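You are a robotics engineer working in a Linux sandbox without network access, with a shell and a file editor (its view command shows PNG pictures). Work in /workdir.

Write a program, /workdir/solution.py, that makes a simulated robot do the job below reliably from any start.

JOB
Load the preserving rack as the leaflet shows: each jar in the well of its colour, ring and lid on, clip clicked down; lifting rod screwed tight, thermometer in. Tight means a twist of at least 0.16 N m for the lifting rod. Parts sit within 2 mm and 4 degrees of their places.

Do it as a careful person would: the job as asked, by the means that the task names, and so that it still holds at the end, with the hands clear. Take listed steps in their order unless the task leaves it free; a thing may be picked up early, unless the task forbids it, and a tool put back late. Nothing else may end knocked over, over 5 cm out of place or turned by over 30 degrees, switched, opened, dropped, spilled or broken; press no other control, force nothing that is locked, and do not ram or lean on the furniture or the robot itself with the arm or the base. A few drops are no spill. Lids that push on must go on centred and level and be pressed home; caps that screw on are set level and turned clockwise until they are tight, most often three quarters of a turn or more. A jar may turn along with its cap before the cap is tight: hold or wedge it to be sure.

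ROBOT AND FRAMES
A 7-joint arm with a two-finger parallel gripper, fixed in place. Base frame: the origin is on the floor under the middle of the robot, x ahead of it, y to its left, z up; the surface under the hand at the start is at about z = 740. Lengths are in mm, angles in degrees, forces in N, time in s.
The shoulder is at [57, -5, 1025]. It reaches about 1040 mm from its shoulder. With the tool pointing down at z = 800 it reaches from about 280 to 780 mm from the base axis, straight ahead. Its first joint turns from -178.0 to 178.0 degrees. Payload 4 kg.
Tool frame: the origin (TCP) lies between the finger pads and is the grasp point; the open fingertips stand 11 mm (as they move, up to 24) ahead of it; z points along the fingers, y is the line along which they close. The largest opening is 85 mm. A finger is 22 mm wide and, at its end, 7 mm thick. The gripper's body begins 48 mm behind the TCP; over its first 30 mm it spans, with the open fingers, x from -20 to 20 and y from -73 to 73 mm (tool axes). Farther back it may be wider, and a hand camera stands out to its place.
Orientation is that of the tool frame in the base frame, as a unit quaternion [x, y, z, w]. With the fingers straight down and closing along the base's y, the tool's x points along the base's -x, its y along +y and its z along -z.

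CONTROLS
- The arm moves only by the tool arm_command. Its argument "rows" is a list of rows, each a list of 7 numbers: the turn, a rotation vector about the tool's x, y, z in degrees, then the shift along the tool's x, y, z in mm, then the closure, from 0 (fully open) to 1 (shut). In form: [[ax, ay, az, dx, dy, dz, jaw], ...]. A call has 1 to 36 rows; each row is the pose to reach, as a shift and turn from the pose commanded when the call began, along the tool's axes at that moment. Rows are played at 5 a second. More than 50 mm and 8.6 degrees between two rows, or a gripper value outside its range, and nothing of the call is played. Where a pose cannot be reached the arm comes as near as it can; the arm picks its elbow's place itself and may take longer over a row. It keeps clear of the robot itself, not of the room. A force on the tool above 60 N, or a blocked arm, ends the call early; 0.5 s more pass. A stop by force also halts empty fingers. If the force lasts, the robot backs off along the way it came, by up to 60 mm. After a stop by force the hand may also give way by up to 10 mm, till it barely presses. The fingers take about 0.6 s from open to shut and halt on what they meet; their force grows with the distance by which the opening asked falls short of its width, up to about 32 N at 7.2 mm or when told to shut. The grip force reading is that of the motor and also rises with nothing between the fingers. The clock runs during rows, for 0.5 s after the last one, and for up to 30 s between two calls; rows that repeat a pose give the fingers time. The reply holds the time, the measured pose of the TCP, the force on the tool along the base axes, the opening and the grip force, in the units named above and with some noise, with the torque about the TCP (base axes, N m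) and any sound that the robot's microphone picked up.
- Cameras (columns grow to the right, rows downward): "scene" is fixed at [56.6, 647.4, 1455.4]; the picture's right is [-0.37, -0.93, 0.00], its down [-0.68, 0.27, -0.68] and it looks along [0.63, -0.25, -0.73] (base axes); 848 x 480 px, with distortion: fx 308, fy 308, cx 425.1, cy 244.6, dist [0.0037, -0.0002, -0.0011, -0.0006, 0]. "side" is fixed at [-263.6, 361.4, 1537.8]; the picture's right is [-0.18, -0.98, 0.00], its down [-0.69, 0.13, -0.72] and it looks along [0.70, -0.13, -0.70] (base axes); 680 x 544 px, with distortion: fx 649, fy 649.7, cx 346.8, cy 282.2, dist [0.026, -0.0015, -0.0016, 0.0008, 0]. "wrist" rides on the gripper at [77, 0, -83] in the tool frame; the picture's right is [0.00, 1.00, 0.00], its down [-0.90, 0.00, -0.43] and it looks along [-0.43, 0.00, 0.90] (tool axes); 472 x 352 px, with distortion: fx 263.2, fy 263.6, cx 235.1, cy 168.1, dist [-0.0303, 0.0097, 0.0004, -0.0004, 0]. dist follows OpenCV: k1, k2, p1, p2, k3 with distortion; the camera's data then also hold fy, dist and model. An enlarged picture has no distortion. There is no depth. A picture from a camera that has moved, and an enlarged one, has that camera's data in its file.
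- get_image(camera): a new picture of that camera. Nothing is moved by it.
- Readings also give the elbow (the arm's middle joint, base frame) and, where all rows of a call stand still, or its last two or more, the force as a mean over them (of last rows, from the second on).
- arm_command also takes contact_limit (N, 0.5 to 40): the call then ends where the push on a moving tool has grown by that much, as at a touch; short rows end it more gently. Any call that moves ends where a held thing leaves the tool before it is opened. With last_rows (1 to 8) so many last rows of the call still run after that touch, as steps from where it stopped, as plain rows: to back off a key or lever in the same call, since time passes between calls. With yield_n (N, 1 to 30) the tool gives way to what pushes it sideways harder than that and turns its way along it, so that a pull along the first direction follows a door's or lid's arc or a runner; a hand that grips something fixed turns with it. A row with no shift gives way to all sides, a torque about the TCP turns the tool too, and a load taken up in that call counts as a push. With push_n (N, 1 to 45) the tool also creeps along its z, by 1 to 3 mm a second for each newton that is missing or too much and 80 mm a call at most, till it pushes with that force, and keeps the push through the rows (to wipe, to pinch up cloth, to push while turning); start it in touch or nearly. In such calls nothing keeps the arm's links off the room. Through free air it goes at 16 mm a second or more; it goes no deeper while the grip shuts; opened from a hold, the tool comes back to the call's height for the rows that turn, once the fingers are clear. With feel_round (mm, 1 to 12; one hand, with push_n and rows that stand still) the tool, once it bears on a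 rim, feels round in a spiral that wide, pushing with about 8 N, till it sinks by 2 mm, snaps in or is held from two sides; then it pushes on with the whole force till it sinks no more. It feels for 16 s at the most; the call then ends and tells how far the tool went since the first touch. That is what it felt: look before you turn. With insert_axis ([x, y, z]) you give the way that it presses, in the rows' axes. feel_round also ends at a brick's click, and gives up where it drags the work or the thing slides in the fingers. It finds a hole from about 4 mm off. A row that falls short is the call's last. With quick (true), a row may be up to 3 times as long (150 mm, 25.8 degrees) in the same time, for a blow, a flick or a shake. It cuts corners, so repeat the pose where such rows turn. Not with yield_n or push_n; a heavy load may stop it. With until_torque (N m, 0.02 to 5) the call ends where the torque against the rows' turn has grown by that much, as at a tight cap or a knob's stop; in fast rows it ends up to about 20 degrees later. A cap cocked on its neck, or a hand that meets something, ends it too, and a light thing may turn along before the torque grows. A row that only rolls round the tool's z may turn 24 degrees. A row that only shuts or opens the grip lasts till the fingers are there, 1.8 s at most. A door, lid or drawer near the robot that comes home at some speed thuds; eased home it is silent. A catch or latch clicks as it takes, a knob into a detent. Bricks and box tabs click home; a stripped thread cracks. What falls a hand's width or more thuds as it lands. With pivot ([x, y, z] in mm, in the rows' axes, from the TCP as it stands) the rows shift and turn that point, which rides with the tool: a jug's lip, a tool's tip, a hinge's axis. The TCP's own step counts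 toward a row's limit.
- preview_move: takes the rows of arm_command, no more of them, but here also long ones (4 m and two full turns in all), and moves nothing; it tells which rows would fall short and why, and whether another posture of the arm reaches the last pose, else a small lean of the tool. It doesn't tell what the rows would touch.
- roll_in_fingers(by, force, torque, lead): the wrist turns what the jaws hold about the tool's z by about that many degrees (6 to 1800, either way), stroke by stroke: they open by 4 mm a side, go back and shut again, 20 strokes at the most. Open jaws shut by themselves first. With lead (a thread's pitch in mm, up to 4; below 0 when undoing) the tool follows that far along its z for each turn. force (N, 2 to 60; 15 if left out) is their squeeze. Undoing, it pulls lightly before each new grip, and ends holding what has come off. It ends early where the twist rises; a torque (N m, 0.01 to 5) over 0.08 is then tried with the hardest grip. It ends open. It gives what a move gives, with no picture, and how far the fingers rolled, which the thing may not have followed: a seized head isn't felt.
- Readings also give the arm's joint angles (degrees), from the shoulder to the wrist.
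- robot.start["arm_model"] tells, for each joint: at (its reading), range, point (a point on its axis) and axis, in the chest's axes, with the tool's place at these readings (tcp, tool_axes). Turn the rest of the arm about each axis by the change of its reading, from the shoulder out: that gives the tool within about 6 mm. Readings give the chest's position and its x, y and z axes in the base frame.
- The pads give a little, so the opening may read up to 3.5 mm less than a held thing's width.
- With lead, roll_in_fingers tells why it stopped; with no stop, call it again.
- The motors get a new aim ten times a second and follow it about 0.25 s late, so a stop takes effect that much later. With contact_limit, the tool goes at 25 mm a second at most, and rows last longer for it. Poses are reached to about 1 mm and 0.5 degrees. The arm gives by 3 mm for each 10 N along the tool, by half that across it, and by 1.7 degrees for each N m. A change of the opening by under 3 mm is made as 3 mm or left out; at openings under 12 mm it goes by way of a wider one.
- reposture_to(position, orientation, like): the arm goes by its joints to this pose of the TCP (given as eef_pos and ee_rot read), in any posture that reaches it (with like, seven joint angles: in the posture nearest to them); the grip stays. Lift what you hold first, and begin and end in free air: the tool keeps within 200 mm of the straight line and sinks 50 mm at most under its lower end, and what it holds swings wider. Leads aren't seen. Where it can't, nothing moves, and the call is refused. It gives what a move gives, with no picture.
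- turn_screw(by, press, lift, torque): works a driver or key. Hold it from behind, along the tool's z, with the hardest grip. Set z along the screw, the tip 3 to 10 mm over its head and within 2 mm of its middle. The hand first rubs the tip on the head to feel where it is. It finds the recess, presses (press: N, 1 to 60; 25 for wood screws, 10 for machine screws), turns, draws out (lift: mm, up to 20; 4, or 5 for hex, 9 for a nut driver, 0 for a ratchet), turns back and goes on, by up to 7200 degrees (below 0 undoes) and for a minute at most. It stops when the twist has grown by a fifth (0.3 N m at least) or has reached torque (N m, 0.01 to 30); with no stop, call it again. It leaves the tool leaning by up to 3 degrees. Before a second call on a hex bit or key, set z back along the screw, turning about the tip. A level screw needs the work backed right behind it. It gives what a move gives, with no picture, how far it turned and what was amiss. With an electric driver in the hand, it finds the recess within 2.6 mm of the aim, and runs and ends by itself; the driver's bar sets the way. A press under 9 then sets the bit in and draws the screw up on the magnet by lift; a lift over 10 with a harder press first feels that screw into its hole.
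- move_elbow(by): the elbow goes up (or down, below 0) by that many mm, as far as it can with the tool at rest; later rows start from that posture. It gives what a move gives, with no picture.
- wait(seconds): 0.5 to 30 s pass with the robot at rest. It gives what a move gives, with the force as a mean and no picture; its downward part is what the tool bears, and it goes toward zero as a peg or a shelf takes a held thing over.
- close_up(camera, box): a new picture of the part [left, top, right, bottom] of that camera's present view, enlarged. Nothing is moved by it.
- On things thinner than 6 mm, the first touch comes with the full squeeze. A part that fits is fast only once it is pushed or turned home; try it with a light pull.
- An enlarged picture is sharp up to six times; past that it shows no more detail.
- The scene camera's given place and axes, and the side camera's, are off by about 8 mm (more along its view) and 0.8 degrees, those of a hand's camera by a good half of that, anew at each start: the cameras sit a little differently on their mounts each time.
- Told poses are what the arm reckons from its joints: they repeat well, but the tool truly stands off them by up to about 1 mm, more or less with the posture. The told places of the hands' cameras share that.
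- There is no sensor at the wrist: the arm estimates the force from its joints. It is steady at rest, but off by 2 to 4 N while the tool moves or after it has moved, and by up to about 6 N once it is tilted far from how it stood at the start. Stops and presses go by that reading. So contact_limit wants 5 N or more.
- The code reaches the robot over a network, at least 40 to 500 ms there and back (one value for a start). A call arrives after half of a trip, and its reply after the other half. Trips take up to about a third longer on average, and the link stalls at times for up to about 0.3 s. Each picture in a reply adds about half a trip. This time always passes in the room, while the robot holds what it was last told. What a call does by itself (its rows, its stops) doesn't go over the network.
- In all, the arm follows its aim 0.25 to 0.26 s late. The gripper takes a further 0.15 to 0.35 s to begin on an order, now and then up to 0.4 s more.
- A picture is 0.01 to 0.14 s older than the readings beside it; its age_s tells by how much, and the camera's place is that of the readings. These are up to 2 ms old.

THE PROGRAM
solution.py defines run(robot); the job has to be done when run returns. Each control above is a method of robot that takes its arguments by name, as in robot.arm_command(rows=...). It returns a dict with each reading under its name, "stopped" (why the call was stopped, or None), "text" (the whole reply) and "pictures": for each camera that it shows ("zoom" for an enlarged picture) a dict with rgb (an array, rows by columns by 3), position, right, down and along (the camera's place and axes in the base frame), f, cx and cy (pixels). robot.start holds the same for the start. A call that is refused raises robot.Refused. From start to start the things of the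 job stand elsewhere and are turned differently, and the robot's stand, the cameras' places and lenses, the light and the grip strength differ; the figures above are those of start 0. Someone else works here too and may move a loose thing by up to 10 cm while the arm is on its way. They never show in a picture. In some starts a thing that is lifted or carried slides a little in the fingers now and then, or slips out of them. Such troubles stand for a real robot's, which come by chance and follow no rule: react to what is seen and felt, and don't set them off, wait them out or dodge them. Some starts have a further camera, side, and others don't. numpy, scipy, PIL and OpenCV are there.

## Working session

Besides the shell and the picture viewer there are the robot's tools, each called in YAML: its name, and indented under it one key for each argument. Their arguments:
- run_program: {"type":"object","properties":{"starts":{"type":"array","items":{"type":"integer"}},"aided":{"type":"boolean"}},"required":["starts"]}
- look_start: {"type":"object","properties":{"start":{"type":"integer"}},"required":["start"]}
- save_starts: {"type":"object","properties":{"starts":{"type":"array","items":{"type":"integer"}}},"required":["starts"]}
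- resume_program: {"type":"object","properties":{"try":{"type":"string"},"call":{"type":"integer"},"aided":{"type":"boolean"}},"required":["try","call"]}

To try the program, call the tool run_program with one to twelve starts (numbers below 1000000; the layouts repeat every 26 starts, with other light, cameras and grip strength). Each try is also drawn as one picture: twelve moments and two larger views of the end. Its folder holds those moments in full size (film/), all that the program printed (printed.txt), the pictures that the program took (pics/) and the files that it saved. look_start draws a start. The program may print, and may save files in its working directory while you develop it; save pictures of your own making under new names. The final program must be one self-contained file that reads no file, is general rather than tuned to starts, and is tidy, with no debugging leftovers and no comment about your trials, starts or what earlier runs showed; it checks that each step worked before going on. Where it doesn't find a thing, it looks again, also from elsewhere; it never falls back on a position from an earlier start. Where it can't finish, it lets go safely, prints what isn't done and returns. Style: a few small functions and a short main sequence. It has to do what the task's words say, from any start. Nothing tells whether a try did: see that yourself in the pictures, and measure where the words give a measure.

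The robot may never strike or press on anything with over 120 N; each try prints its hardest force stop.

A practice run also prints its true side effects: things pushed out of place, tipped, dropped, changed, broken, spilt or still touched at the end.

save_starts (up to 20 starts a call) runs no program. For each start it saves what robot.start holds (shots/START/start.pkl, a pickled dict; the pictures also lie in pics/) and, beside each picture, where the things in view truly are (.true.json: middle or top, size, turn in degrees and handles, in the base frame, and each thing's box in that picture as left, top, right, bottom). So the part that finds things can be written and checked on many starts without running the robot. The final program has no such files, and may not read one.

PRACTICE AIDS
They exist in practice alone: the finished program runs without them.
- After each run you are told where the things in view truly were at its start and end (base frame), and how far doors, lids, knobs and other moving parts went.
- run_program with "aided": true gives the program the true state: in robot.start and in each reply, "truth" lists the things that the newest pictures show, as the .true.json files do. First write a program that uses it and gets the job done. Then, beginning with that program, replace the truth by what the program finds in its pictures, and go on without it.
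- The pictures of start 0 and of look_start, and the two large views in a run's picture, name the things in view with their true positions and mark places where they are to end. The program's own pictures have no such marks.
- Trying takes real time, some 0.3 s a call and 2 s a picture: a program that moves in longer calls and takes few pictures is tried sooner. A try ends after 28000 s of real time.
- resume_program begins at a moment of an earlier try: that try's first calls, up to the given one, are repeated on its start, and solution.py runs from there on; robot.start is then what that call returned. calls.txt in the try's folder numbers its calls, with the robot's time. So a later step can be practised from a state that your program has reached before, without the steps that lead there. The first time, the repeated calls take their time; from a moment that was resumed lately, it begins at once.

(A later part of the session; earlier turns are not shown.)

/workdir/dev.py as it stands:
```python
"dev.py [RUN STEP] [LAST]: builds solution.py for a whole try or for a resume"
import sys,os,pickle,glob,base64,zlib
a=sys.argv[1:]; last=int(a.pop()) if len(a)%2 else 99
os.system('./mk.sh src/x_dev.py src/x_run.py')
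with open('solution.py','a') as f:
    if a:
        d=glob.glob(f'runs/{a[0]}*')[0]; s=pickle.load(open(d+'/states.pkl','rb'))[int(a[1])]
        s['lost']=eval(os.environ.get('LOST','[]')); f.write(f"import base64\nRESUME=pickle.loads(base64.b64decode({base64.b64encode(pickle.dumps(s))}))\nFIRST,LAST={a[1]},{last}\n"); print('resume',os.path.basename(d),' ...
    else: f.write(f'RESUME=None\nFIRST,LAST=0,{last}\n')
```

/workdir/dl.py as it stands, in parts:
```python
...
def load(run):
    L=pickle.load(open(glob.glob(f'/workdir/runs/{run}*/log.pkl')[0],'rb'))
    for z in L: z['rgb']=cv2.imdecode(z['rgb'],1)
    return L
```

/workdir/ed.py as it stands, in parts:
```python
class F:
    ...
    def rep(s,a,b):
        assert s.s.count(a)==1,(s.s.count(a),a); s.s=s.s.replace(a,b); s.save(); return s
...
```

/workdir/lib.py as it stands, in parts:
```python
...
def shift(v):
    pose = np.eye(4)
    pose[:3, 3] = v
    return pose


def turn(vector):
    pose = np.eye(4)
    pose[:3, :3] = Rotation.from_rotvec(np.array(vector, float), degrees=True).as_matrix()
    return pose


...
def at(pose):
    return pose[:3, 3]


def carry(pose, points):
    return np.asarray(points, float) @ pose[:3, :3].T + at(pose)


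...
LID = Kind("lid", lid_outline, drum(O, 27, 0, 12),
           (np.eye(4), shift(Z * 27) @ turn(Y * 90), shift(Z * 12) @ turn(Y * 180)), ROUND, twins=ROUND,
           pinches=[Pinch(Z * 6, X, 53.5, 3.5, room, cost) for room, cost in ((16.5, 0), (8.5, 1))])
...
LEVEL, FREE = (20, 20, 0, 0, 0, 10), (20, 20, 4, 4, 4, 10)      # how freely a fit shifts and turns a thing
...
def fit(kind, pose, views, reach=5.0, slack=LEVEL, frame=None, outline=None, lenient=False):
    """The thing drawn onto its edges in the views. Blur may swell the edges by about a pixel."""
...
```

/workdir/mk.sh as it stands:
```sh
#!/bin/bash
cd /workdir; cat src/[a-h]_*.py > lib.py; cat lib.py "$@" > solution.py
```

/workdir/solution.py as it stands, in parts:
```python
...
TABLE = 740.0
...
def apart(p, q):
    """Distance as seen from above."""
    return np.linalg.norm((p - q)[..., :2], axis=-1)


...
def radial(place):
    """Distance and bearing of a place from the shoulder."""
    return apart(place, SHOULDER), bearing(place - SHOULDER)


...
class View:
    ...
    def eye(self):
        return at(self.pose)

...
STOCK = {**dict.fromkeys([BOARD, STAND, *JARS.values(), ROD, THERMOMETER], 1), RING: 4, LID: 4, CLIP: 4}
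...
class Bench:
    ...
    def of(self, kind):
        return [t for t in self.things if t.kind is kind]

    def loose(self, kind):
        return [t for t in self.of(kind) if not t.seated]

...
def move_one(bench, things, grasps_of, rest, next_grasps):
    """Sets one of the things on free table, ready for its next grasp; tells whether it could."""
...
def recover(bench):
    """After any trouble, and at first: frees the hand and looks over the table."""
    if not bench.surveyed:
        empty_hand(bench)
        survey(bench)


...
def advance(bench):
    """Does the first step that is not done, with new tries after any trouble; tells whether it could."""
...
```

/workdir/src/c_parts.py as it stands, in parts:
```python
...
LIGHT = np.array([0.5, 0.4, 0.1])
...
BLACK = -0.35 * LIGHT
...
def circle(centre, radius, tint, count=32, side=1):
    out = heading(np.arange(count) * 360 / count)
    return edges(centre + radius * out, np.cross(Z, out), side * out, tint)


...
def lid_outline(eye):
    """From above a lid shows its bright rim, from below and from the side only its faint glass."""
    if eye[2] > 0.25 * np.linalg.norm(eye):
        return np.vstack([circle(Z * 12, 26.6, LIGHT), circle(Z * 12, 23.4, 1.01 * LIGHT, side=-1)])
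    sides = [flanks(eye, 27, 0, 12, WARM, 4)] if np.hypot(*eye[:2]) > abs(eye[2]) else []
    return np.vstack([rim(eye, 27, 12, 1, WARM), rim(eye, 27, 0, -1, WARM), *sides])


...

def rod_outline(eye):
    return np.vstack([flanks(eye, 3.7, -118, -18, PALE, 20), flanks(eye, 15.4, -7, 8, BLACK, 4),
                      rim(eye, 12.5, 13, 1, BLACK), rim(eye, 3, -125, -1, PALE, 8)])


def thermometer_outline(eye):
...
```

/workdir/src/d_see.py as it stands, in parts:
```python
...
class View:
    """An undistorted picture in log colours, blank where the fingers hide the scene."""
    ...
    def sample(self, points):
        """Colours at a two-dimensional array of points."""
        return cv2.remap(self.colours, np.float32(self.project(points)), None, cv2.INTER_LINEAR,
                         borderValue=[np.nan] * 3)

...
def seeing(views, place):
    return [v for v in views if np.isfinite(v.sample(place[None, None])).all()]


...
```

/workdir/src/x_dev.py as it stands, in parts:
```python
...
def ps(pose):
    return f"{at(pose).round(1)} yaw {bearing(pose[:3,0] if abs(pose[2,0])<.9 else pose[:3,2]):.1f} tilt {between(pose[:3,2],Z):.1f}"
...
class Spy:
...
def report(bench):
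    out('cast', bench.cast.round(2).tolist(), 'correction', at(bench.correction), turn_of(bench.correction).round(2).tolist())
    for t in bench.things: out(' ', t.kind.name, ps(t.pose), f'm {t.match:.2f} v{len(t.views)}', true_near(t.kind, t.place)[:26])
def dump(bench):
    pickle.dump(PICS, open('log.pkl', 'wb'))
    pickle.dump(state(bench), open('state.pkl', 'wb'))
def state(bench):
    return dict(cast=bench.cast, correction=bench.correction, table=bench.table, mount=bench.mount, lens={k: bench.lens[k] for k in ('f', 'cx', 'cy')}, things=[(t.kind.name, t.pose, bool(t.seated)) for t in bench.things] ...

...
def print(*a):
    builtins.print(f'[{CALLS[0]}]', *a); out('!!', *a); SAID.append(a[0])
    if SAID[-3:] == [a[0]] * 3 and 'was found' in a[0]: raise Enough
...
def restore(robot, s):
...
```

```bash
cd /workdir; cat src/g_job.py; cat src/x_run.py; cat src/x_dev.py; cat src/x_t.py
```

```text
# ---------------------------------------------------------------- getting hold of the parts

def stages(kind):
    """How a thing gets handier, the best first: by which grasps, into which rest, for which grasps next."""
    if kind is CLIP:
        ways = ((turning_clip_grasps, 0, hump_grasps), (any_grasps, 1, turning_clip_grasps),
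                (any_grasps, 2, hump_grasps))
    elif kind is LID:
        ways = ((any_grasps, 0, lid_grasps), (turning_lid_grasps, 0, lid_grasps),
                (turning_lid_grasps, 1, turning_lid_grasps), (any_grasps, 2, turning_lid_grasps))
    elif kind is RING:
        ways = [(any_grasps, 0, tab_tip_grasps)]
    elif kind in STICKS:
        ways = [(any_grasps, 0, head_grasps)]
    else:
        ways = (any_grasps, 0, jar_grasps), (any_grasps, 1, head_grasps)
    return [(grasps, kind.rests[rest], next_grasps) for grasps, rest, next_grasps in ways]


def lay_aside(bench, things):
    return any(move_one(bench, things, *stage) for stage in stages(things[0].kind))


def rake_in(bench, thing):
    """Draws a low thing over free table toward the robot; tells whether it could."""
    others = cKDTree(bench.obstacles(thing))
    for way in 80 * heading(radial(thing.place)[1] + np.array([180, 150, 210, 120, 240])):
        swept = np.vstack([thing.points + way * share for share in (0.25, 0.5, 0.75, 1)])
        if others.query(swept)[0].min() > 5 and bench.on_table(thing.place + 1.5 * way):
            choice = handiest(bench, [thing], lambda t: rake_grasps(t, way), lambda t: [shift(way) @ t.pose])
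            if choice:
                hand = approach(bench, thing, choice[1])
                bench.arm.line(shift(way) @ hand, 8)
                bench.arm.line(backed(bench.arm.pose))
                survey(bench)
                return True
    return False


def make_room(bench, things):
    """Moves away what lies nearest to things that can't be taken, or else rakes one of them in."""
    others = [t for kind in (*STICKS, LID, CLIP, *JARS.values()) for t in bench.loose(kind) if t not in things]
    gaps = {t: min(cKDTree(t.points).query(thing.points)[0].min() for thing in things) for t in others}
    if not (any(gaps[t] < 90 and lay_aside(bench, [t]) for t in sorted(others, key=gaps.get))
            or any(t.kind in (CLIP, LID, *STICKS) and rake_in(bench, t) for t in things)):
        raise Trouble(f"no {things[0].kind.name} can be taken")


def way_out(bench, ring):
    """For a ring that lies in line on a pair of rails, the push that brings its tab out past their ends."""
    for board in bench.of(BOARD):
        local = inverse(board.pose) @ ring.pose
        (x, y, z), side = at(local), np.sign(local[0, 0])
        if abs(x) < RAIL_END - 35 and abs(abs(y) - 42.5) < 4 and abs(z - 15) < 3 and abs(local[0, 0]) > 0.98:
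            return board.pose[:3, 0] * 1.025 * ((RAIL_END - 22) * side - x)
    return None


def slide_ring(bench, rings):
    """Pushes the foremost ring along its rails, or else lays one aside; tells whether it could."""
    arm, in_line = bench.arm, [ring for ring in rings if way_out(bench, ring) is not None]
    foremost = sorted(in_line, key=lambda ring: np.linalg.norm(way_out(bench, ring)))[:1]
    choice = handiest(bench, foremost, lambda ring: push_grasps(ring, way_out(bench, ring)),
                      lambda ring: [shift(way_out(bench, ring)) @ ring.pose])
    if not choice:
        return lay_aside(bench, rings)
    ring, board = choice[0], bench.of(BOARD)[0]
    hand, way = approach(bench, ring, choice[1]), way_out(bench, ring)
    if way is None:
        raise Trouble("the ring has left its rails")
    arm.line(shift(way + 4 * unit(way)) @ hand, 8)
    arm.nudge(-3 * unit(way))
    arm.line(backed(arm.pose))
    ring.pose = shift(way) @ ring.pose
    views = bench.look(board.place, 130, 300)
    for thing in (board, *in_line) if views else ():
        thing.pose, thing.views = fit(thing.kind, thing.pose, views).pose, views
    return True


def fetch(bench, kind, grasps_of, target, prepare=lay_aside):
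    """Takes a thing in a grasp that can deliver it, first of all one that lies astray on the rack."""
    for _ in range(6):
        likely = [thing for thing in bench.loose(kind) if thing.match > 0.5]
        things = bench.on_rack(likely) or likely or bench.loose(kind)
        if not things:
            raise Trouble(f"no {kind.name} was found")
        choice = handiest(bench, things, grasps_of, lambda thing: [target])
        if choice:
            take(bench, *choice[:2])
            return choice[0]
        if not prepare(bench, things):
            make_room(bench, things)
    raise Trouble(f"no {kind.name} can be taken")


def deliver(bench, target, height=45):
    """Carries the thing over its place on the rack and tells the pose to lower it to."""
    target = bring(bench, [target], height)
    if not holds(bench.arm, bench.held[1]):
        raise Trouble(f"the {bench.held[0].kind.name} has slid in the fingers")
    check_rack(bench)
    return target


# ---------------------------------------------------------------- the steps of the job

def confirm(bench, thing, target, slack):
    """Looks whether a thing that was let go sits right."""
    look_again(bench, thing, slack)
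    tilt, high = between(thing.pose[:3, 2], Z), thing.place[2] - target[2, 3]
    if apart(thing.place, at(target)) > 3.5 or tilt > 5 or abs(high) > 4.5:
        raise Trouble(f"the {thing.kind.name} does not sit right")
    return thing


def in_well(bench, colour, height, angle=0.0):
    return bench.rack @ flat(WELL_CIRCLE * heading(WELLS[colour]) + Z * (7 + height), angle)


def seat_jar(bench, colour):
    jar = fetch(bench, JARS[colour], jar_grasps, in_well(bench, colour, 0))
    target = deliver(bench, in_well(bench, colour, 0))
    feel_in(bench, target, 16)
    let_go(bench, target)
    return jar


def seat_ring(bench, colour):
    def grasps_of(ring):
        return tab_grasps(ring) + (tab_tip_grasps(ring) if way_out(bench, ring) is None else [])

    arm, target = bench.arm, in_well(bench, colour, 56, 0 if colour in ("purple", "yellow") else 180)
    ring = fetch(bench, RING, grasps_of, target, slide_ring)
    deliver(bench, target)
    if not regauge(bench, 5, (4, 0.4, 3, 0.7, 5, 0.7)):
        raise Trouble("the ring is not in the fingers")
    for height in (22, 11, 0.8):
        arm.line(raised(target @ inverse(arm.load.pose), height), 5)
    let_go(bench)
    return confirm(bench, ring, target, (3, 3, 2, 3, 3, 5))


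def seat_lid(bench, colour):
    lid = fetch(bench, LID, lid_grasps, in_well(bench, colour, 58))
    target = deliver(bench, in_well(bench, colour, 58))
    if lower(bench, target, 6) > 2.5:
        raise Trouble("the lid does not go on")
    bench.arm.nudge(-Z * 4)
    bench.arm.nudge(Z * 3)
    let_go(bench, settled(bench, target))
    return confirm(bench, lid, target, (3, 3, 0, 0, 0, 0))


def press_down(arm, place, snaps):
    """Presses straight down in steps till one more snap is heard, or the force grows too high."""
    free = arm.reading["force"][2]
    for _ in range(12):
        if arm.snaps == snaps and arm.reading["force"][2] - free < 34:
            arm.nudge((place - at(arm.pose)) * [0.7, 0.7, 0] - Z * 3.5)
    arm.nudge(Z * max(arm.reading["force"][2] - 3, 0) * 0.55)


def seat_clip(bench, colour):
    clip = fetch(bench, CLIP, hump_grasps, in_well(bench, colour, 63, 90))
    target = deliver(bench, in_well(bench, colour, 63, 90), 55)
    arm, snaps = bench.arm, bench.arm.snaps
    if lower(bench, target, 26) > 12:
        raise Trouble("the clip does not go over the lid")
    press_down(arm, at(target @ inverse(arm.load.pose)), snaps)
    if arm.snaps == snaps:
        raise Trouble("the clip did not click")
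    let_go(bench, target)
    return clip


def gauge_tip(bench, near):
    """Finds where the tip of the upright stick is, by touching bare table and looking at it there."""
    arm, stick = bench.arm, bench.held[0]
    spots = sorted(free_spots(bench, stick)[:6], key=lambda spot: apart(spot, near))
    high = lower(bench, bring(bench, [shift(spot - Z * stick.bounds[0, 2]) for spot in spots], 25))
    arm.load.pose = arm.load.pose @ shift(-Z * high)
    arm.nudge(Z * 12)
    regauge(bench, 9, (0, 0.3, 0, 0.5, 5, 0.5), rod_tip if stick.kind is ROD else thermometer_tip)


def insert_stick(bench, kind):
    """Takes a stick by its head, turns it upright and stands it in its hole."""
    arm, target, depth = bench.arm, bench.in_hole(kind), HOLES[kind][1]
    stick = fetch(bench, kind, head_grasps, target)
    gauge_tip(bench, at(target))
    target = deliver(bench, target, depth + 20)
    feel_in(bench, target, depth)
    arm.nudge(-Z * 3)
    arm.grip(bench.held[1].opening)
    arm.grip(0)
    if not holds(arm, bench.held[1]):
        raise Trouble(f"the {kind.name} did not stay upright")
    let_go(bench, target)
    return stick


def screw_tight(bench, rod):
    arm, hand = bench.arm, tool(rod.place + Z * 6, radial(rod.place)[1])
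    arm.opening = 50
    arm.travel(backed(hand), bench.obstacles())
    arm.line(raised(hand, 25))
    arm.line(hand, contact_limit=8)
    for _ in range(6):
        tight = "rose to the torque" in arm.call("roll_in_fingers", by=720, force=15, torque=0.25, lead=1.5)["text"]
        if tight or arm.width < 20:
            break
    if arm.width < 20:
        bench.forget(rod, rod.place)
    arm.grip(50)
    arm.line(backed(arm.pose))
    if not tight:
        raise Trouble("the rod did not come tight")


def seat_rod(bench):
    standing = [rod for rod in bench.loose(ROD) if is_upright(rod)]
    rod = standing[0] if standing else insert_stick(bench, ROD)
    screw_tight(bench, rod)
    return rod


def seat_thermometer(bench):
    return insert_stick(bench, THERMOMETER)


def steps():
    """The steps in the leaflet's order."""
    closing, others = (seat_ring, seat_lid, seat_clip), ("green", "purple", "yellow")
    return ([(seat_jar, colour) for colour in WELLS] + [(step, "orange") for step in closing]
            + [(step, colour) for step in closing for colour in others] + [(seat_rod,), (seat_thermometer,)])


# ---------------------------------------------------------------- the main sequence

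def empty_hand(bench):
    """Draws the hand up and puts back what it still holds."""
    arm = bench.arm
    arm.nudge(Z * np.clip(TABLE + 170 - arm.pose[2, 3], 0, 70), step=10)
    if bench.held and arm.is_holding:
        set_down(bench, [bench.held[0].pose])
    elif bench.held:
        bench.forget(bench.held[0], at(arm.pose))
        arm.load = bench.held = None


def withdraw(bench):
    empty_hand(bench)
    bench.arm.straighten()


def recover(bench):
    """After any trouble, and at first: frees the hand and looks over the table."""
    if not bench.surveyed:
        empty_hand(bench)
        survey(bench)


def undone(bench):
    return [step for step in steps() if all(thing.seated != step for thing in bench.things)]


def advance(bench):
    """Does the first step that is not done, with new tries after any trouble; tells whether it could."""
    bench.tried = []
    for _ in range(10):
        try:
            recover(bench)
            seat, *details = undone(bench)[0]
            seat(bench, *details).seated = (seat, *details)
            return True
        except (Trouble, bench.arm.robot.Refused) as trouble:
            print(f"Trouble: {trouble}")
            bench.surveyed &= isinstance(trouble, Misfit)
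    return False
def run(robot):
    bench = restore(Spy(robot), RESUME) if RESUME else Bench(Spy(robot))
    RNG[0] = np.random.default_rng(int(abs(sum(robot.start['eef_pos'])) * 1000 + robot.start['pictures']['wrist']['f'] * 1e4))
    try:
        if not RESUME:
            try: recover(bench)
            except Trouble as e: print('first survey', e)
            report(bench)
        while undone(bench):
            i = steps().index(undone(bench)[0]); STATES[i] = state(bench)
            if i >= LAST: break
            out('STEP', i, undone(bench)[0][0].__name__, *undone(bench)[0][1:])
            if not advance(bench): raise Trouble('gave up')
        else: STATES[18] = state(bench); withdraw(bench)
    except (Trouble, Enough) as e: print('TROUBLE', e)
    except Exception as e: print('CRASH', repr(e)[:150]); out(traceback.format_exc())
    finally:
        dump(bench); pickle.dump(STATES, open('states.pkl', 'wb')); out('real', time.time() - T0)


# ================================================================ development wrapper
import pickle, time, traceback
np.set_printoptions(suppress=True, precision=1, linewidth=200)
LOG, PICS, T0 = [], [], time.time()
CALLS = [0]
def out(*a):
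    with open('log.txt', 'a') as f: f.write(' '.join(map(str, (f'[{CALLS[0]}]', *a))) + '\n')
def ps(pose):
    return f"{at(pose).round(1)} yaw {bearing(pose[:3,0] if abs(pose[2,0])<.9 else pose[:3,2]):.1f} tilt {between(pose[:3,2],Z):.1f}"
_view = View.__init__
def view_init(self, picture, hand, opening, correction):
    _view(self, picture, hand, opening, correction); self.n = len(PICS)
    z = {k: v for k, v in picture.items() if k != 'rgb'}
    z.update(rgb=cv2.imencode('.png', picture['rgb'])[1], tool=hand, width=opening, correction=correction, call=CALLS[0], name=traceback.extract_stack()[-3:][0].name, fits=[], truth=TRUTH[0]); PICS.append(z)
View.__init__ = view_init
TRUTH = [None]
class Spy:
    def __init__(s, r): s.r = r; s.start = r.start; s.Refused = r.Refused
    def __getattr__(s, n):
        def f(**k):
            CALLS[0] += 1
            r = getattr(s.r, n)(**k)
            if 'truth' in r: TRUTH[0] = r['truth']
            ex = ' | '.join(l for l in r['text'].split('\n') if not l.startswith(('time_s','eef_pos','ee_rot','force:','moment','width','gripper_force','joint','elbow','chest','truth','mean force','stopped','stops so','no fault')))
            if n == 'preview_move':
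                if 'fall short' in ex: out('   preview', ex[ex.find('('):][:150])
            elif n != 'close_up' and (r.get('stopped') or ex or n != 'arm_command' or VERBOSE):
                st = (r.get('stopped') or '').replace('the force on the tool changed by as much as was asked', 'TOUCH').split('; the commanded')[0]
                out('  ', n[:4], r.get('eef_pos'), 'F', r.get('force'), 'w', r.get('width'), st, ex[:200], r.get('joint angles') if n != 'arm_command' else '')
            return r
        return f
VERBOSE = False
def true_near(kind, p):
    name = kind.name.split()[-1]
    c = [t for t in TRUTH[0] or [] if t['name'].endswith(name)]
    if not c: return ''
    t = min(c, key=lambda t: apart(np.array(t['centre']), p))
    return f"TRUE {t['centre']} yaw {t['yaw']} tilt {t['tilt']} z {t['foot_top_z']}" if apart(np.array(t['centre']), p) < 80 else ''
def report(bench):
    out('cast', bench.cast.round(2).tolist(), 'correction', at(bench.correction), turn_of(bench.correction).round(2).tolist())
    for t in bench.things: out(' ', t.kind.name, ps(t.pose), f'm {t.match:.2f} v{len(t.views)}', true_near(t.kind, t.place)[:26])
def dump(bench):
    pickle.dump(PICS, open('log.pkl', 'wb'))
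    pickle.dump(state(bench), open('state.pkl', 'wb'))
def state(bench):
    return dict(cast=bench.cast, correction=bench.correction, table=bench.table, mount=bench.mount, lens={k: bench.lens[k] for k in ('f', 'cx', 'cy')}, things=[(t.kind.name, t.pose, bool(t.seated)) for t in bench.things], call=CALLS[0])

_fit = fit
def fit(kind, pose, views, *a, **k):
    t = _fit(kind, pose, views, *a, **k)
    who = traceback.extract_stack()[-2].name
    if who not in ('locate', 'find_rack') and views:
        d = inverse(a[2] if len(a) > 2 else level_frame(pose))
        e = d @ t.pose @ inverse(pose) @ inverse(d)
        PICS[views[0].n]['fits'].append((kind.name, pose, t.pose, t.match))
        out(f'  {who} #{views[0].n} {kind.name} m {t.match:.2f} d', at(e), turn_of(e), ps(t.pose), true_near(kind, t.place) if len(views) == 1 else '')
    return t
_take = take
def take(bench, thing, grasp):
    _take(bench, thing, grasp); out('  width', bench.arm.width)
_lower = lower
def lower(bench, target, *a):
    h = _lower(bench, target, *a); hand = target @ inverse(bench.arm.load.pose)
    out('  lower', to_polar(hand, 0).round(), 'err', at(bench.arm.pose) - at(hand), turn_of(inverse(hand) @ bench.arm.pose)); return h
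STATES = {}
import builtins
SAID = []
class Enough(Exception): pass
def print(*a):
    builtins.print(f'[{CALLS[0]}]', *a); out('!!', *a); SAID.append(a[0])
    if SAID[-3:] == [a[0]] * 3 and 'was found' in a[0]: raise Enough
_add = add_things
def add_things(bench, kinds, views, *a):
    n = len(bench.things); t0 = time.time(); _add(bench, kinds, views, *a); lack = [k.name for k in STOCK if bench.lacks(k)]
    if (len(STATES) or lack) and kinds != (BOARD, STAND): out('  found', *a, f'{time.time()-t0:.0f}s', ' '.join(f'{t.kind.name[:5]} {t.place[0]:.0f},{t.place[1]:.0f},{t.place[2]:.0f}:{t.match:.2f}' for t in bench.things[n:] if t.match < .8 or n > 5 and len(bench.things) - n < 4), 'LACK' * bool(lack), *lack)
_offsets = edge_offsets
def edge_offsets(view, outline, pose, reach, *a):
    r = _offsets(view, outline, pose, reach, *a)
    if outline is rack_marks and reach == 1.5: out(f'  rackcheck #{view.n} n {len(r[3])} plain {r[3].mean() if len(r[3]) else 0:.2f}')
    return r
_approach = approach
def approach(bench, thing, grasp):
    h = thing.pose @ grasp.pose
    out('approach', thing.kind.name, 'polar', to_polar(h, 0).round(), 'open', grasp.opening, 'cost', round(grasp.cost, 1), f't {time.time()-T0:.0f}')
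    return _approach(bench, thing, grasp)
KINDS = {k.name: k for k in (*STOCK, RACK, LEAFLET)}
def restore(robot, s):
    b = Bench.__new__(Bench); b.arm = Arm(robot); b.lens = dict(s['lens'], rgb=np.zeros((352, 472, 3))); b.mount = s['mount']; b.correction = s['correction']; b.table = s['table']
    b.held = None; b.lost = {}; b.tried = []; b.cast = s.get('cast', O); b.sweeps = 1; b.surveyed = b.rack_known = True; b.things = [Thing(KINDS[n], p, seated=d) for n, p, d in s['things']]; CALLS[0] = s['call']
    for t in b.things:
        if t.seated:
            c = min(WELLS, key=lambda c: apart(at(in_well(b, c, 0)), t.place)); f = {RING: seat_ring, LID: seat_lid, CLIP: seat_clip, ROD: seat_rod, THERMOMETER: seat_thermometer}.get(t.kind, seat_jar)
            t.seated = (f,) if t.kind in STICKS else (f, c)
    for name, x, y in s.get('lost', []): b.lost[KINDS[name]] = np.array([x, y, TABLE]); b.surveyed = False
    return b
INJECT = {}
_follow = Arm.follow
def follow(self, poses, **limits):
    who = [f.name for f in traceback.extract_stack()[-4:-1]]
    p = INJECT.get(self.load.kind.name.split()[-1], 0) if self.load else 0
    share = 1 if who[-1] == 'bring' else 0.3 if 'take' in who and 'grip' not in who else 0.1 if 'lower' in who else 0
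    if p and INJECT['left'] > 0 and RNG[0].random() < p * share:
        k = RNG[0].integers(1, len(poses) + 1); INJECT['left'] -= 1; was = self.opening
        _follow(self, poses[:k], **limits); name = self.load.kind.name
        self.opening = self.width + 5; _follow(self, [self.pose] * 3); self.opening = was
        _follow(self, [self.pose] * 3); out('INJECT', name, who[-2:], k, len(poses), 'from', ps(self.pose @ self.load.pose)); return True
    return _follow(self, poses, **limits)
Arm.follow = follow
RNG = [None]
def run(robot):
    global VERBOSE
    bench = restore(Spy(robot), RESUME); arm = bench.arm; VERBOSE = True
    try:
        for colour in ('green', 'purple'):
            try: seat_ring(bench, colour)
            except Trouble as e: print(e); bench.picture(carry(arm.pose, drum(O, 50, 0, 10))); empty_hand(bench)
        ring = bench.loose(RING)[0]
        g = ranked_grasps(bench, ring, tab_grasps(ring))[0][1]
        take(bench, ring, g); regauge(bench, 5, (4, 0.4, 3, 0.7, 5, 0.7))
        set_down(bench, free_poses(bench, ring, RING.rests[1], lambda r: [Grasp(g.pose, 19, 11)]))
        seat_ring(bench, 'yellow')
    except Exception: out(traceback.format_exc())
    dump(bench)
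```

```bash
cd /workdir; ./mk.sh; cat t19.py; (time python t19.py 034_start45 lid 548 562 580,213) 2>&1 | tail -20; cp tmp/m.png tmp/m1.png; (time python t19.py 034_start37 "lifting rod" 1235 1255 435,280) 2>&1 | tail -20
```

```text
"t19.py RUN KIND from to [near]: offline search in the recorded views; near = x,y uses only views that show it, with lifts"
import sys,time; from vz import *; from dl import *
r,name,a,b=sys.argv[1:5]; L=load(r); S=pickle.load(open(glob.glob(f'runs/{r}*')[0]+'/state.pkl','rb'))
K={k.name:k for k in (*STOCK,RACK,LEAFLET)}; kind=[k for n,k in K.items() if n.endswith(name)][0] if name not in K else K[name]
Z_=[z for z in L if int(a)<=z['call']<=int(b)]; V=[View(z,z['tool'],z['width'],S['correction']) for z in Z_]
for v,z in zip(V,Z_): v.colours-=S['cast']; v.z=z; v.hide(Thing(LEAFLET,[p for n,p,_ in S['things'] if n=='leaflet'][0]).points)
near=np.array([*map(float,sys.argv[5].split(',')),750]) if len(sys.argv)>5 else None
if near is not None: V=seeing(V,near)
t=time.time(); f=locate(kind,V,lambda t:depth_in(S["table"],t.place)>0 and t.points[:,2].min()>735,STOCK[kind],True,(0,) if near is None else (0,9,20,40,68),[[p for n,p,_ in S["things"] if n=="rack"][0]@shift(Z*145)] if kind is ROD else []); print(len(V),'views',round(time.time()-t),'s')
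ims=[]
for t in f[:6]:
    print(f'{t.match:.2f}',t.place.round(1),'axis',t.pose[:3,2].round(2),'x',t.pose[:3,0].round(2),len(t.views))
    for v in t.views[:2]:
        im=draw(v.z,v,[t]); u=(v.project(t.place)+.5)*2; s=int(220*v.focal/np.linalg.norm(v.eye-t.place))
        im=cv2.resize(cv2.getRectSubPix(im,(2*s,2*s),tuple(map(float,u))),(300,300)); cv2.putText(im,f'{t.match:.2f}',(4,16),0,.6,(0,255,255),2); ims.append(im)
for t in Z_[-1]['truth'] or []:
    if t['name'].endswith(name.split()[-1]): print('true',t['name'],t['centre'],t['yaw'],t['tilt'],t['foot_top_z'])
if ims: mont(ims,'tmp/m.png',6,1)
4 views 8 s
0.81 [412.7 281.  805.1] axis [-0.01  0.01  1.  ] x [ 1.   -0.    0.01] 3
0.56 [579.5 214.3 740. ] axis [0. 0. 1.] x [1. 0. 0.] 4
0.39 [504.6 278.9 779.1] axis [-0.15 -0.02  0.99] x [ 0.99 -0.07  0.15] 4
0.26 [493.6 316.  740. ] axis [0. 0. 1.] x [1. 0. 0.] 4
0.26 [442.9 248.3 805.2] axis [-0.2   0.08  0.98] x [ 0.98 -0.02  0.2 ] 3
0.25 [517.7 248.5 813.8] axis [-0.01 -0.13  0.99] x [1.   0.01 0.01] 3
true glass jar lid [411.0, 185.0, 811.0] -155.0 0 [805.0, 817.0]
true glass jar lid [302.0, 27.0, 746.0] -95.0 0 [740.0, 752.0]
true glass jar lid [580.0, 214.0, 750.0] 32.0 171 [738.0, 762.0]
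true glass jar lid [413.0, 281.0, 811.0] 125.0 0 [805.0, 817.0]

real	0m12.931s
user	0m12.693s
sys	0m1.028s
6 views 9 s
0.30 [435.6 280.  887.5] axis [ 0.   -0.01  1.  ] x [0.77 0.64 0.  ] 3
0.24 [427.4 360.6 755.8] axis [-0.67  0.74  0.1 ] x [-0.06  0.07 -1.  ] 4
0.23 [461.2 308.4 831.8] axis [0.98 0.06 0.2 ] x [ 0.2   0.02 -0.98] 3
0.22 [432.9 313.4 755.8] axis [0.19 0.98 0.1 ] x [ 0.02  0.09 -1.  ] 6
0.21 [407.5 271.3 795.8] axis [-0.98  0.17  0.1 ] x [-0.09  0.02 -1.  ] 6
0.20 [444.2 203.7 775.8] axis [ 0.55 -0.83  0.1 ] x [ 0.05 -0.08 -1.  ] 6

real	0m12.453s
user	0m13.104s
sys	0m1.939s
```

View /workdir/tmp/m.png

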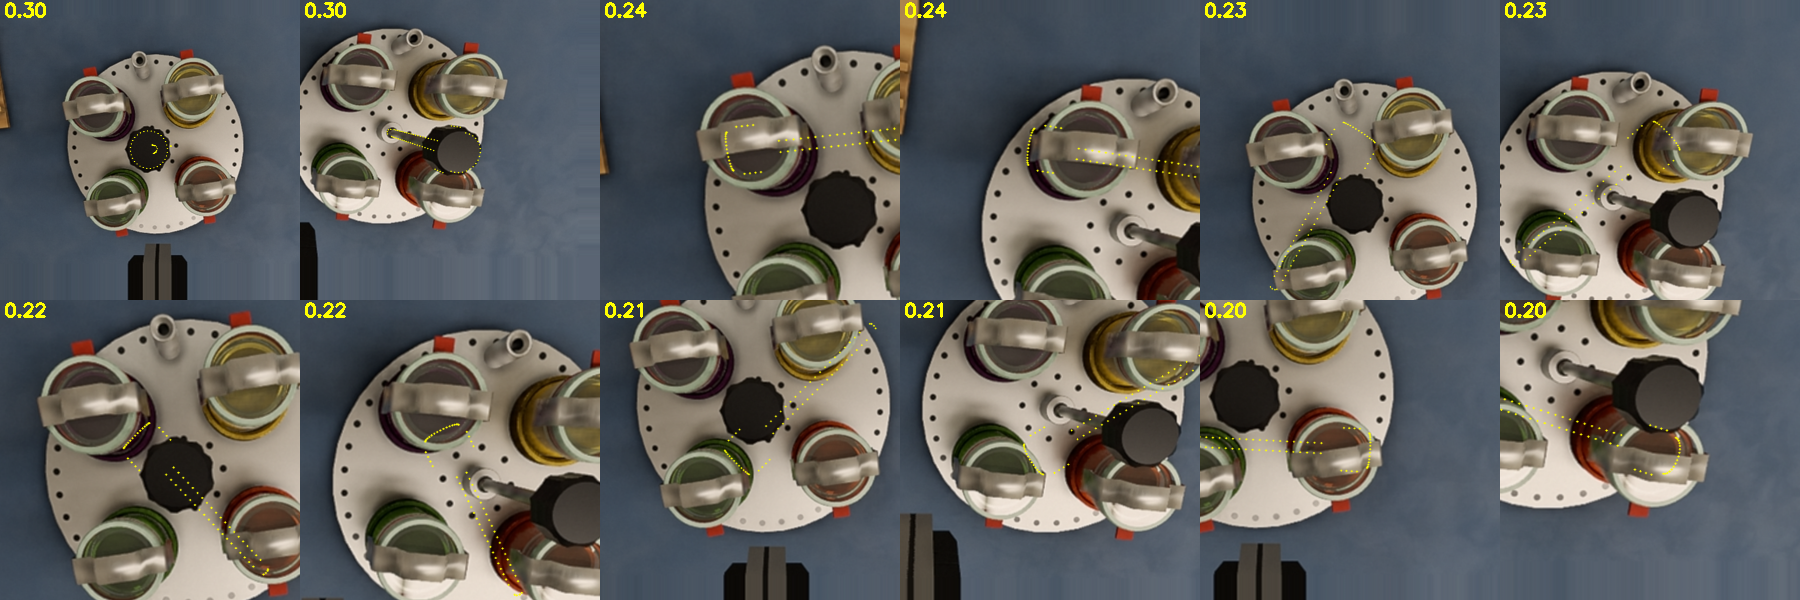

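View /workdir/tmp/m1.png

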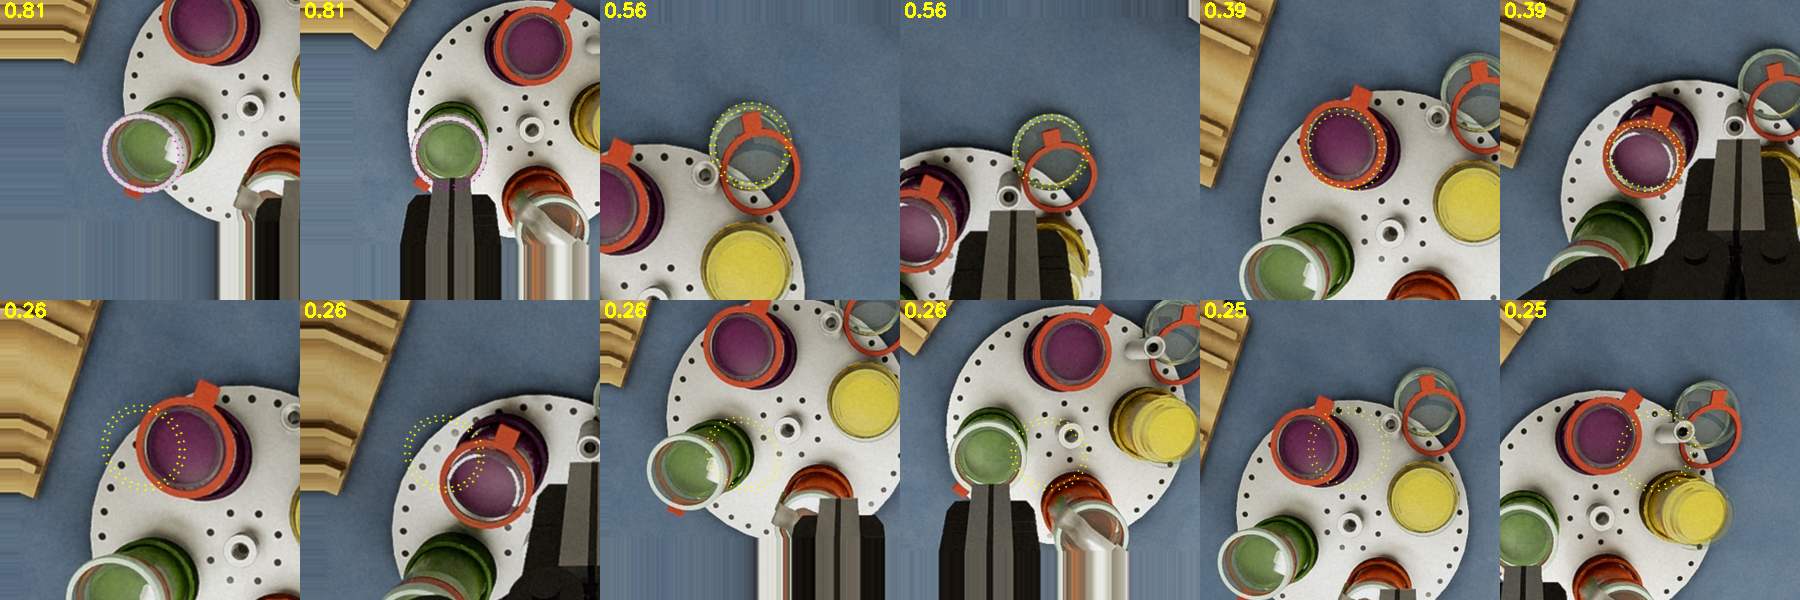

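```bash
cd /workdir; cat > t23.py <<'E'
import sys; from vz import *; from dl import *
def con(v,pose):
    out=[]
    for r0,r1 in ((25,29),(25,20)):
        a,b=(v.sample(carry(pose,circle(Z*12,r,Z)[:,:3])[None])[0]@LIGHT for r in (r0,r1))
        out.append(np.nanmedian(a-b))
    return np.round(out,2)
for r in sys.argv[1:]:
    L=load(r); ST=pickle.load(open(glob.glob(f'runs/{r}*')[0]+'/states.pkl','rb')); S=ST[0]
    V=[View(z,z['tool'],z['width'],S['correction']) for z in L if z['call']<=S['call'] and z['name']!='x'][4:]
    res=[]
    for n,p,_ in S['things']:
        if n=='lid':
            res.append(np.nanmean([con(v,p) for v in seeing(V,at(p))],0).round(2).tolist())
    print(r,res)
L=load('034_start45'); S=pickle.load(open(glob.glob('runs/034_start45*')[0]+'/state.pkl','rb'))
V=[View(z,z['tool'],z['width'],S['correction']) for z in L if 548<=z['call']<=562]
p=shift([579.5,214.3,740]); print([con(v,p) for v in seeing(V,at(p))])
E
python t23.py 034_start37 034_start38 034_start39 034_start40 034_start41 034_start42 034_start43 034_start44 034_start45 034_start46 2>&1 | grep -v Warn
```

```text
034_start37 [[0.84, 0.85], [0.92, 0.87], [0.91, 0.89], [0.89, 0.65]]
034_start38 [[0.88, 0.84], [0.87, 0.82], [0.87, 0.83], [0.74, 0.82]]
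034_start39 [[0.77, 0.7], [0.68, 0.68], [0.61, 0.62], [0.69, 0.65]]
034_start40 [[0.71, 0.65], [0.73, 0.5], [0.75, 0.67], [0.73, 0.48]]
034_start41 [[0.77, 0.74], [0.75, 0.74], [0.77, 0.73], [0.78, 0.75]]
034_start42 [[0.84, 0.79], [0.76, 0.66], [0.8, 0.6], [0.8, 0.74]]
034_start43 [[0.67, 0.67], [0.74, 0.7], [0.68, 0.62], [0.71, 0.55]]
034_start44 [[0.67, 0.64], [0.68, 0.66], [0.7, 0.65], [0.7, 0.58]]
034_start45 [[0.72, 0.66], [0.73, 0.64], [0.73, 0.64], [0.72, 0.32]]
034_start46 [[0.74, 0.59], [0.66, 0.66], [0.74, 0.7], [0.72, 0.54]]
[array([0.31, 0.11]), array([0.44, 0.24]), array([0.28, 0.04]), array([ 0.37, -0.02])]
```

```bash
cd /workdir; cat > t24.py <<'E'
import sys; from vz import *; from dl import *
import lib
def mk(a,b): return lambda eye: np.vstack([circle(Z*12,26.6,a*LIGHT),circle(Z*12,23.4,b*1.01*LIGHT,side=-1)])
SC=[(1,1),(.5,.5),(.3,1),(.3,.5),(.3,.3),(1,.3)]
res={0:[],1:[]}
for d in sorted(glob.glob('runs/034*')+glob.glob('runs/032*')):
    r=os.path.basename(d)
    try: L=load(r); S=pickle.load(open(d+'/state.pkl','rb'))
    except Exception: continue
    for z in L:
        for name,p0,p1,m in z['fits'][:1]:
            if name=='lid' and m>.34:
                v=View(z,z['tool'],z['width'],z['correction']); v.colours-=S['cast']
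                res[int(p0[2,3]>790)].append([fit(LID,p1,[v],5,outline=mk(*s)).match for s in SC])
for k,v in res.items(): print(k,len(v)); print(np.percentile(v,[0,2,10,50],axis=0).round(2))
L=load('034_start45'); S=pickle.load(open(glob.glob('runs/034_start45*')[0]+'/state.pkl','rb'))
V=[View(z,z['tool'],z['width'],S['correction']) for z in L if 548<=z['call']<=562]
for v in V: v.colours-=S['cast']
p=shift([579.5,214.3,740]); V=seeing(V,at(p)); print([round(fit(LID,p,V,5,outline=mk(*s)).match,2) for s in SC])
p=shift([579.5,214.3,752])@turn(Y*180); print(fit(LID,p,V,5).match,fit(LID,p,V,5,FREE).match,fit(LID,p,V,5,FREE,lenient=True).match)
E
sed -i '1s/^/import os; /' t24.py; python t24.py 2>&1 | grep -v Warn
```

```text
0 99
[[0.41 0.32 0.35 0.31 0.22 0.28]
 [0.54 0.51 0.45 0.46 0.42 0.44]
 [0.81 0.79 0.76 0.76 0.76 0.81]
 [0.89 0.87 0.84 0.84 0.83 0.88]]
1 84
[[0.47 0.4  0.35 0.36 0.29 0.45]
 [0.51 0.43 0.41 0.41 0.39 0.52]
 [0.65 0.57 0.47 0.46 0.45 0.62]
 [0.79 0.7  0.64 0.64 0.61 0.75]]
[np.float64(0.56), np.float64(0.46), np.float64(0.46), np.float64(0.4), np.float64(0.32), np.float64(0.39)]
0.5096110400433341 0.5965467750405272 0.7598100242903456
```

```bash
cd /workdir; python - <<'E'
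from ed import F
f=F('c_parts.py')
f.rep('''def rod_outline(eye):
    return''','''def rod_outline(eye):
    """From above, a standing rod shows only its knob."""
    if eye[2] > 2 * np.hypot(*eye[:2]):
        return circle(Z * 3, 15.4, BLACK)
    return''')
f.rep("circle(Z * 12, 23.4, 1.01 * LIGHT, side=-1)","circle(Z * 12, 23.4, 0.35 * LIGHT, side=-1)")
E
cat ed.py; ./mk.sh; python t19.py 034_start37 "lifting rod" 1235 1255 435,280 | head -4
cat > src/x_t.py <<'E'
def run(robot):
    bench = restore(Spy(robot), RESUME); arm = bench.arm
    try:
        lid = min(bench.loose(LID), key=lambda t: radial(t.place)[0])
        print(move_one(bench, [lid], turning_lid_grasps, LID.rests[1], turning_lid_grasps)); out(ps(lid.pose))
        print(move_one(bench, [lid], turning_lid_grasps, LID.rests[2], turning_lid_grasps)); out(ps(lid.pose))
        bench.surveyed = False; bench.lost[LID] = lid.place * [1, 1, 0] + Z * TABLE
        recover(bench); report(bench)
        for t in bench.loose(LID):
            if apart(t.place, lid.place) > 30: bench.things.remove(t)
        STOCK[LID] = len(bench.of(LID))
        advance(bench)
    except Exception: out(traceback.format_exc())
    dump(bench)
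E
python dev.py 034_start41 10; python - <<'E'
s=open('/workdir/solution.py').read()
open('/workdir/solution.py','w').write(s+open('/workdir/src/x_t.py').read())
E
grep -c . solution.py
```

```text
class F:
    def __init__(s,n): s.n='/workdir/src/'+n.split('/')[-1]; s.s=open(s.n).read()
    def rep(s,a,b):
        assert s.s.count(a)==1,(s.s.count(a),a); s.s=s.s.replace(a,b); s.save(); return s
    def cut(s,a,b,new):
        i=s.s.index(a); j=s.s.index(b,i+1) if b else len(s.s); s.s=s.s[:i]+new+s.s[j:]; s.save(); return s
    def save(s): open(s.n,'w').write(s.s)
6 views 10 s
0.69 [435.4 280.4 888.4] axis [-0.  0.  1.] x [ 0.71  0.71 -0.  ] 3
0.24 [427.4 360.6 755.8] axis [-0.67  0.74  0.1 ] x [-0.06  0.07 -1.  ] 4
0.23 [461.2 308.4 831.8] axis [0.98 0.06 0.2 ] x [ 0.2   0.02 -0.98] 3
resume 034_start41 call 627
1468
```

resume_program:
  try: "034_start41"
  call: 627
  aided: true

```text
start 41: the program ran to its end; ended at 881 s after 18 calls; force stops 0; side effects: none; picture: runs/035_start41/film.png
truly, at the start (base frame, mm): preserving rack middle [339.0, 291.0, 766.0], turned -40.0 degrees; green baby food jar middle [74.0, 500.0, 772.0], turned -126.0 degrees; rubber sealing ring middle [239.0, 628.0, 756.0], turned 51.0 degrees; glass jar lid middle [474.0, 47.0, 746.0], turned 94.0 degrees; orange baby food jar middle [452.0, 436.0, 772.0], turned -134.0 degrees; rubber sealing ring middle [313.0, 569.0, 756.0], turned 51.0 degrees; glass jar lid middle [620.0, -20.0, 746.0], turned 56.0 degrees; yellow baby food jar middle [97.0, 596.0, 772.0], turned -30.0 degrees; rubber sealing ring middle [293.0, 695.0, 756.0], turned 51.0 degrees; glass jar lid middle [642.0, 194.0, 746.0], turned -127.0 degrees; purple baby food jar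 middle [435.0, 534.0, 772.0], turned 27.0 degrees; rubber sealing ring middle [367.0, 636.0, 756.0], turned 51.0 degrees; glass jar lid middle [738.0, 122.0, 746.0], turned 73.0 degrees; preserving thermometer middle [506.0, 175.0, 752.0], turned -174.0 degrees; spring clip middle [657.0, 66.0, 748.0], turned -175.0 degrees; spring clip middle [553.0, 324.0, 748.0], turned 30.0 degrees
truly, at the end (base frame, mm): preserving rack middle [339.0, 291.0, 766.0], turned -40.0 degrees; green baby food jar middle [274.0, 285.0, 779.0], turned -165.0 degrees; rubber sealing ring middle [337.0, 362.0, 804.0], turned 141.0 degrees; glass jar lid middle [345.0, 225.0, 811.0], turned 129.0 degrees; orange baby food jar middle [345.0, 225.0, 779.0], turned -141.0 degrees; rubber sealing ring middle [342.0, 220.0, 804.0], turned -39.0 degrees; glass jar lid middle [665.0, -22.0, 746.0], turned -57.0 degrees; yellow baby food jar middle [406.0, 298.0, 779.0], turned -40.0 degrees; rubber sealing ring middle [410.0, 302.0, 804.0], turned 140.0 degrees; glass jar lid middle [642.0, 194.0, 746.0], turned -127.0 degrees; purple baby food jar middle [334.0, 358.0, 779.0], turned 31.0 degrees; rubber sealing ring middle [270.0, 281.0, 804.0], turned -39.0 degrees; glass jar lid middle [738.0, 122.0, 746.0], turned 73.0 degrees; preserving thermometer middle [506.0, 175.0, 752.0], turned -174.0 degrees; spring clip middle [657.0, 66.0, 748.0], turned -175.0 degrees; spring clip middle [345.0, 225.0, 810.0], turned -40.0 degrees
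[642] True
```

```bash
cd /workdir; cat runs/035_start41/log.txt | cut -c1-260
```

```text
[627] approach lid polar [561.  -3. 764.  45.   2.  93.] open 70 cost 3 t 241
[630]   look_again #0 lid m 0.86 d [ 0.3 -0.5  0. ] [0. 0. 0.] [620.8 -20.6 740. ] yaw 0.0 tilt 0.0 TRUE [620.0, -20.0, 746.0] yaw 56.0 tilt 0 z [740.0, 752.0]
[635]   width 54.0
[640]    arm_ [664.1, -36.3, 773.9] F [2.3, -2.6, -0.3] w 54.0 stopped in row 2: TOUCH  
[640]   lower [605.  -3. 774. -45.   2.  88.] err [-0.3 -0.5  0.2] [-0.1 -0.  -0.1]
[642] !! True
[642] [661.9 -59.8 767. ] yaw -5.6 tilt 90.0
[642] approach lid polar [605.  -7. 774.  45.   1. -89.] open 70 cost 3 t 252
[645]   look_again #1 lid m 0.12 d [-2.6 10.   0. ] [-0.  -0.  -3.3] [660.2 -49.6 767. ] yaw -8.9 tilt 90.0 TRUE [665.0, -22.0, 746.0] yaw -57.0 tilt 180 z [740.0, 752.0]
[645]   look_again #1 lid m 0.12 d [-2.6 10.   0. ] [-0.  -0.  -3.3] [660.2 -49.6 767. ] yaw -8.9 tilt 90.0 TRUE [665.0, -22.0, 746.0] yaw -57.0 tilt 180 z [740.0, 752.0]
[645] Traceback (most recent call last):
  File "solution.py", line 1832, in run
    print(move_one(bench, [lid], turning_lid_grasps, LID.rests[2], turning_lid_grasps)); out(ps(lid.pose))
          ~~~~~~~~^^^^^^^^^^^^^^^^^^^^^^^^^^^^^^^^^^^^^^^^^^^^^^^^^^^^^^^^^^^^^^^^^^^^
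  File "solution.py", line 1410, in move_one
    take(bench, *choice[:2])
    ~~~~^^^^^^^^^^^^^^^^^^^^
  File "solution.py", line 1756, in take
    _take(bench, thing, grasp); out('  width', bench.arm.width)
    ~~~~~^^^^^^^^^^^^^^^^^^^^^
  File "solution.py", line 1300, in take
    arm, hand = bench.arm, approach(bench, thing, grasp)
                           ~~~~~~~~^^^^^^^^^^^^^^^^^^^^^
  File "solution.py", line 1781, in approach
    return _approach(bench, thing, grasp)
  File "solution.py", line 1286, in approach
    if look_again(bench, thing) < 6:
       ~~~~~~~~~~^^^^^^^^^^^^^^
  File "solution.py", line 1268, in look_again
    raise Trouble(f"the {thing.kind.name} is not where it should be")
<run_path>.Trouble: the lid is not where it should be
```

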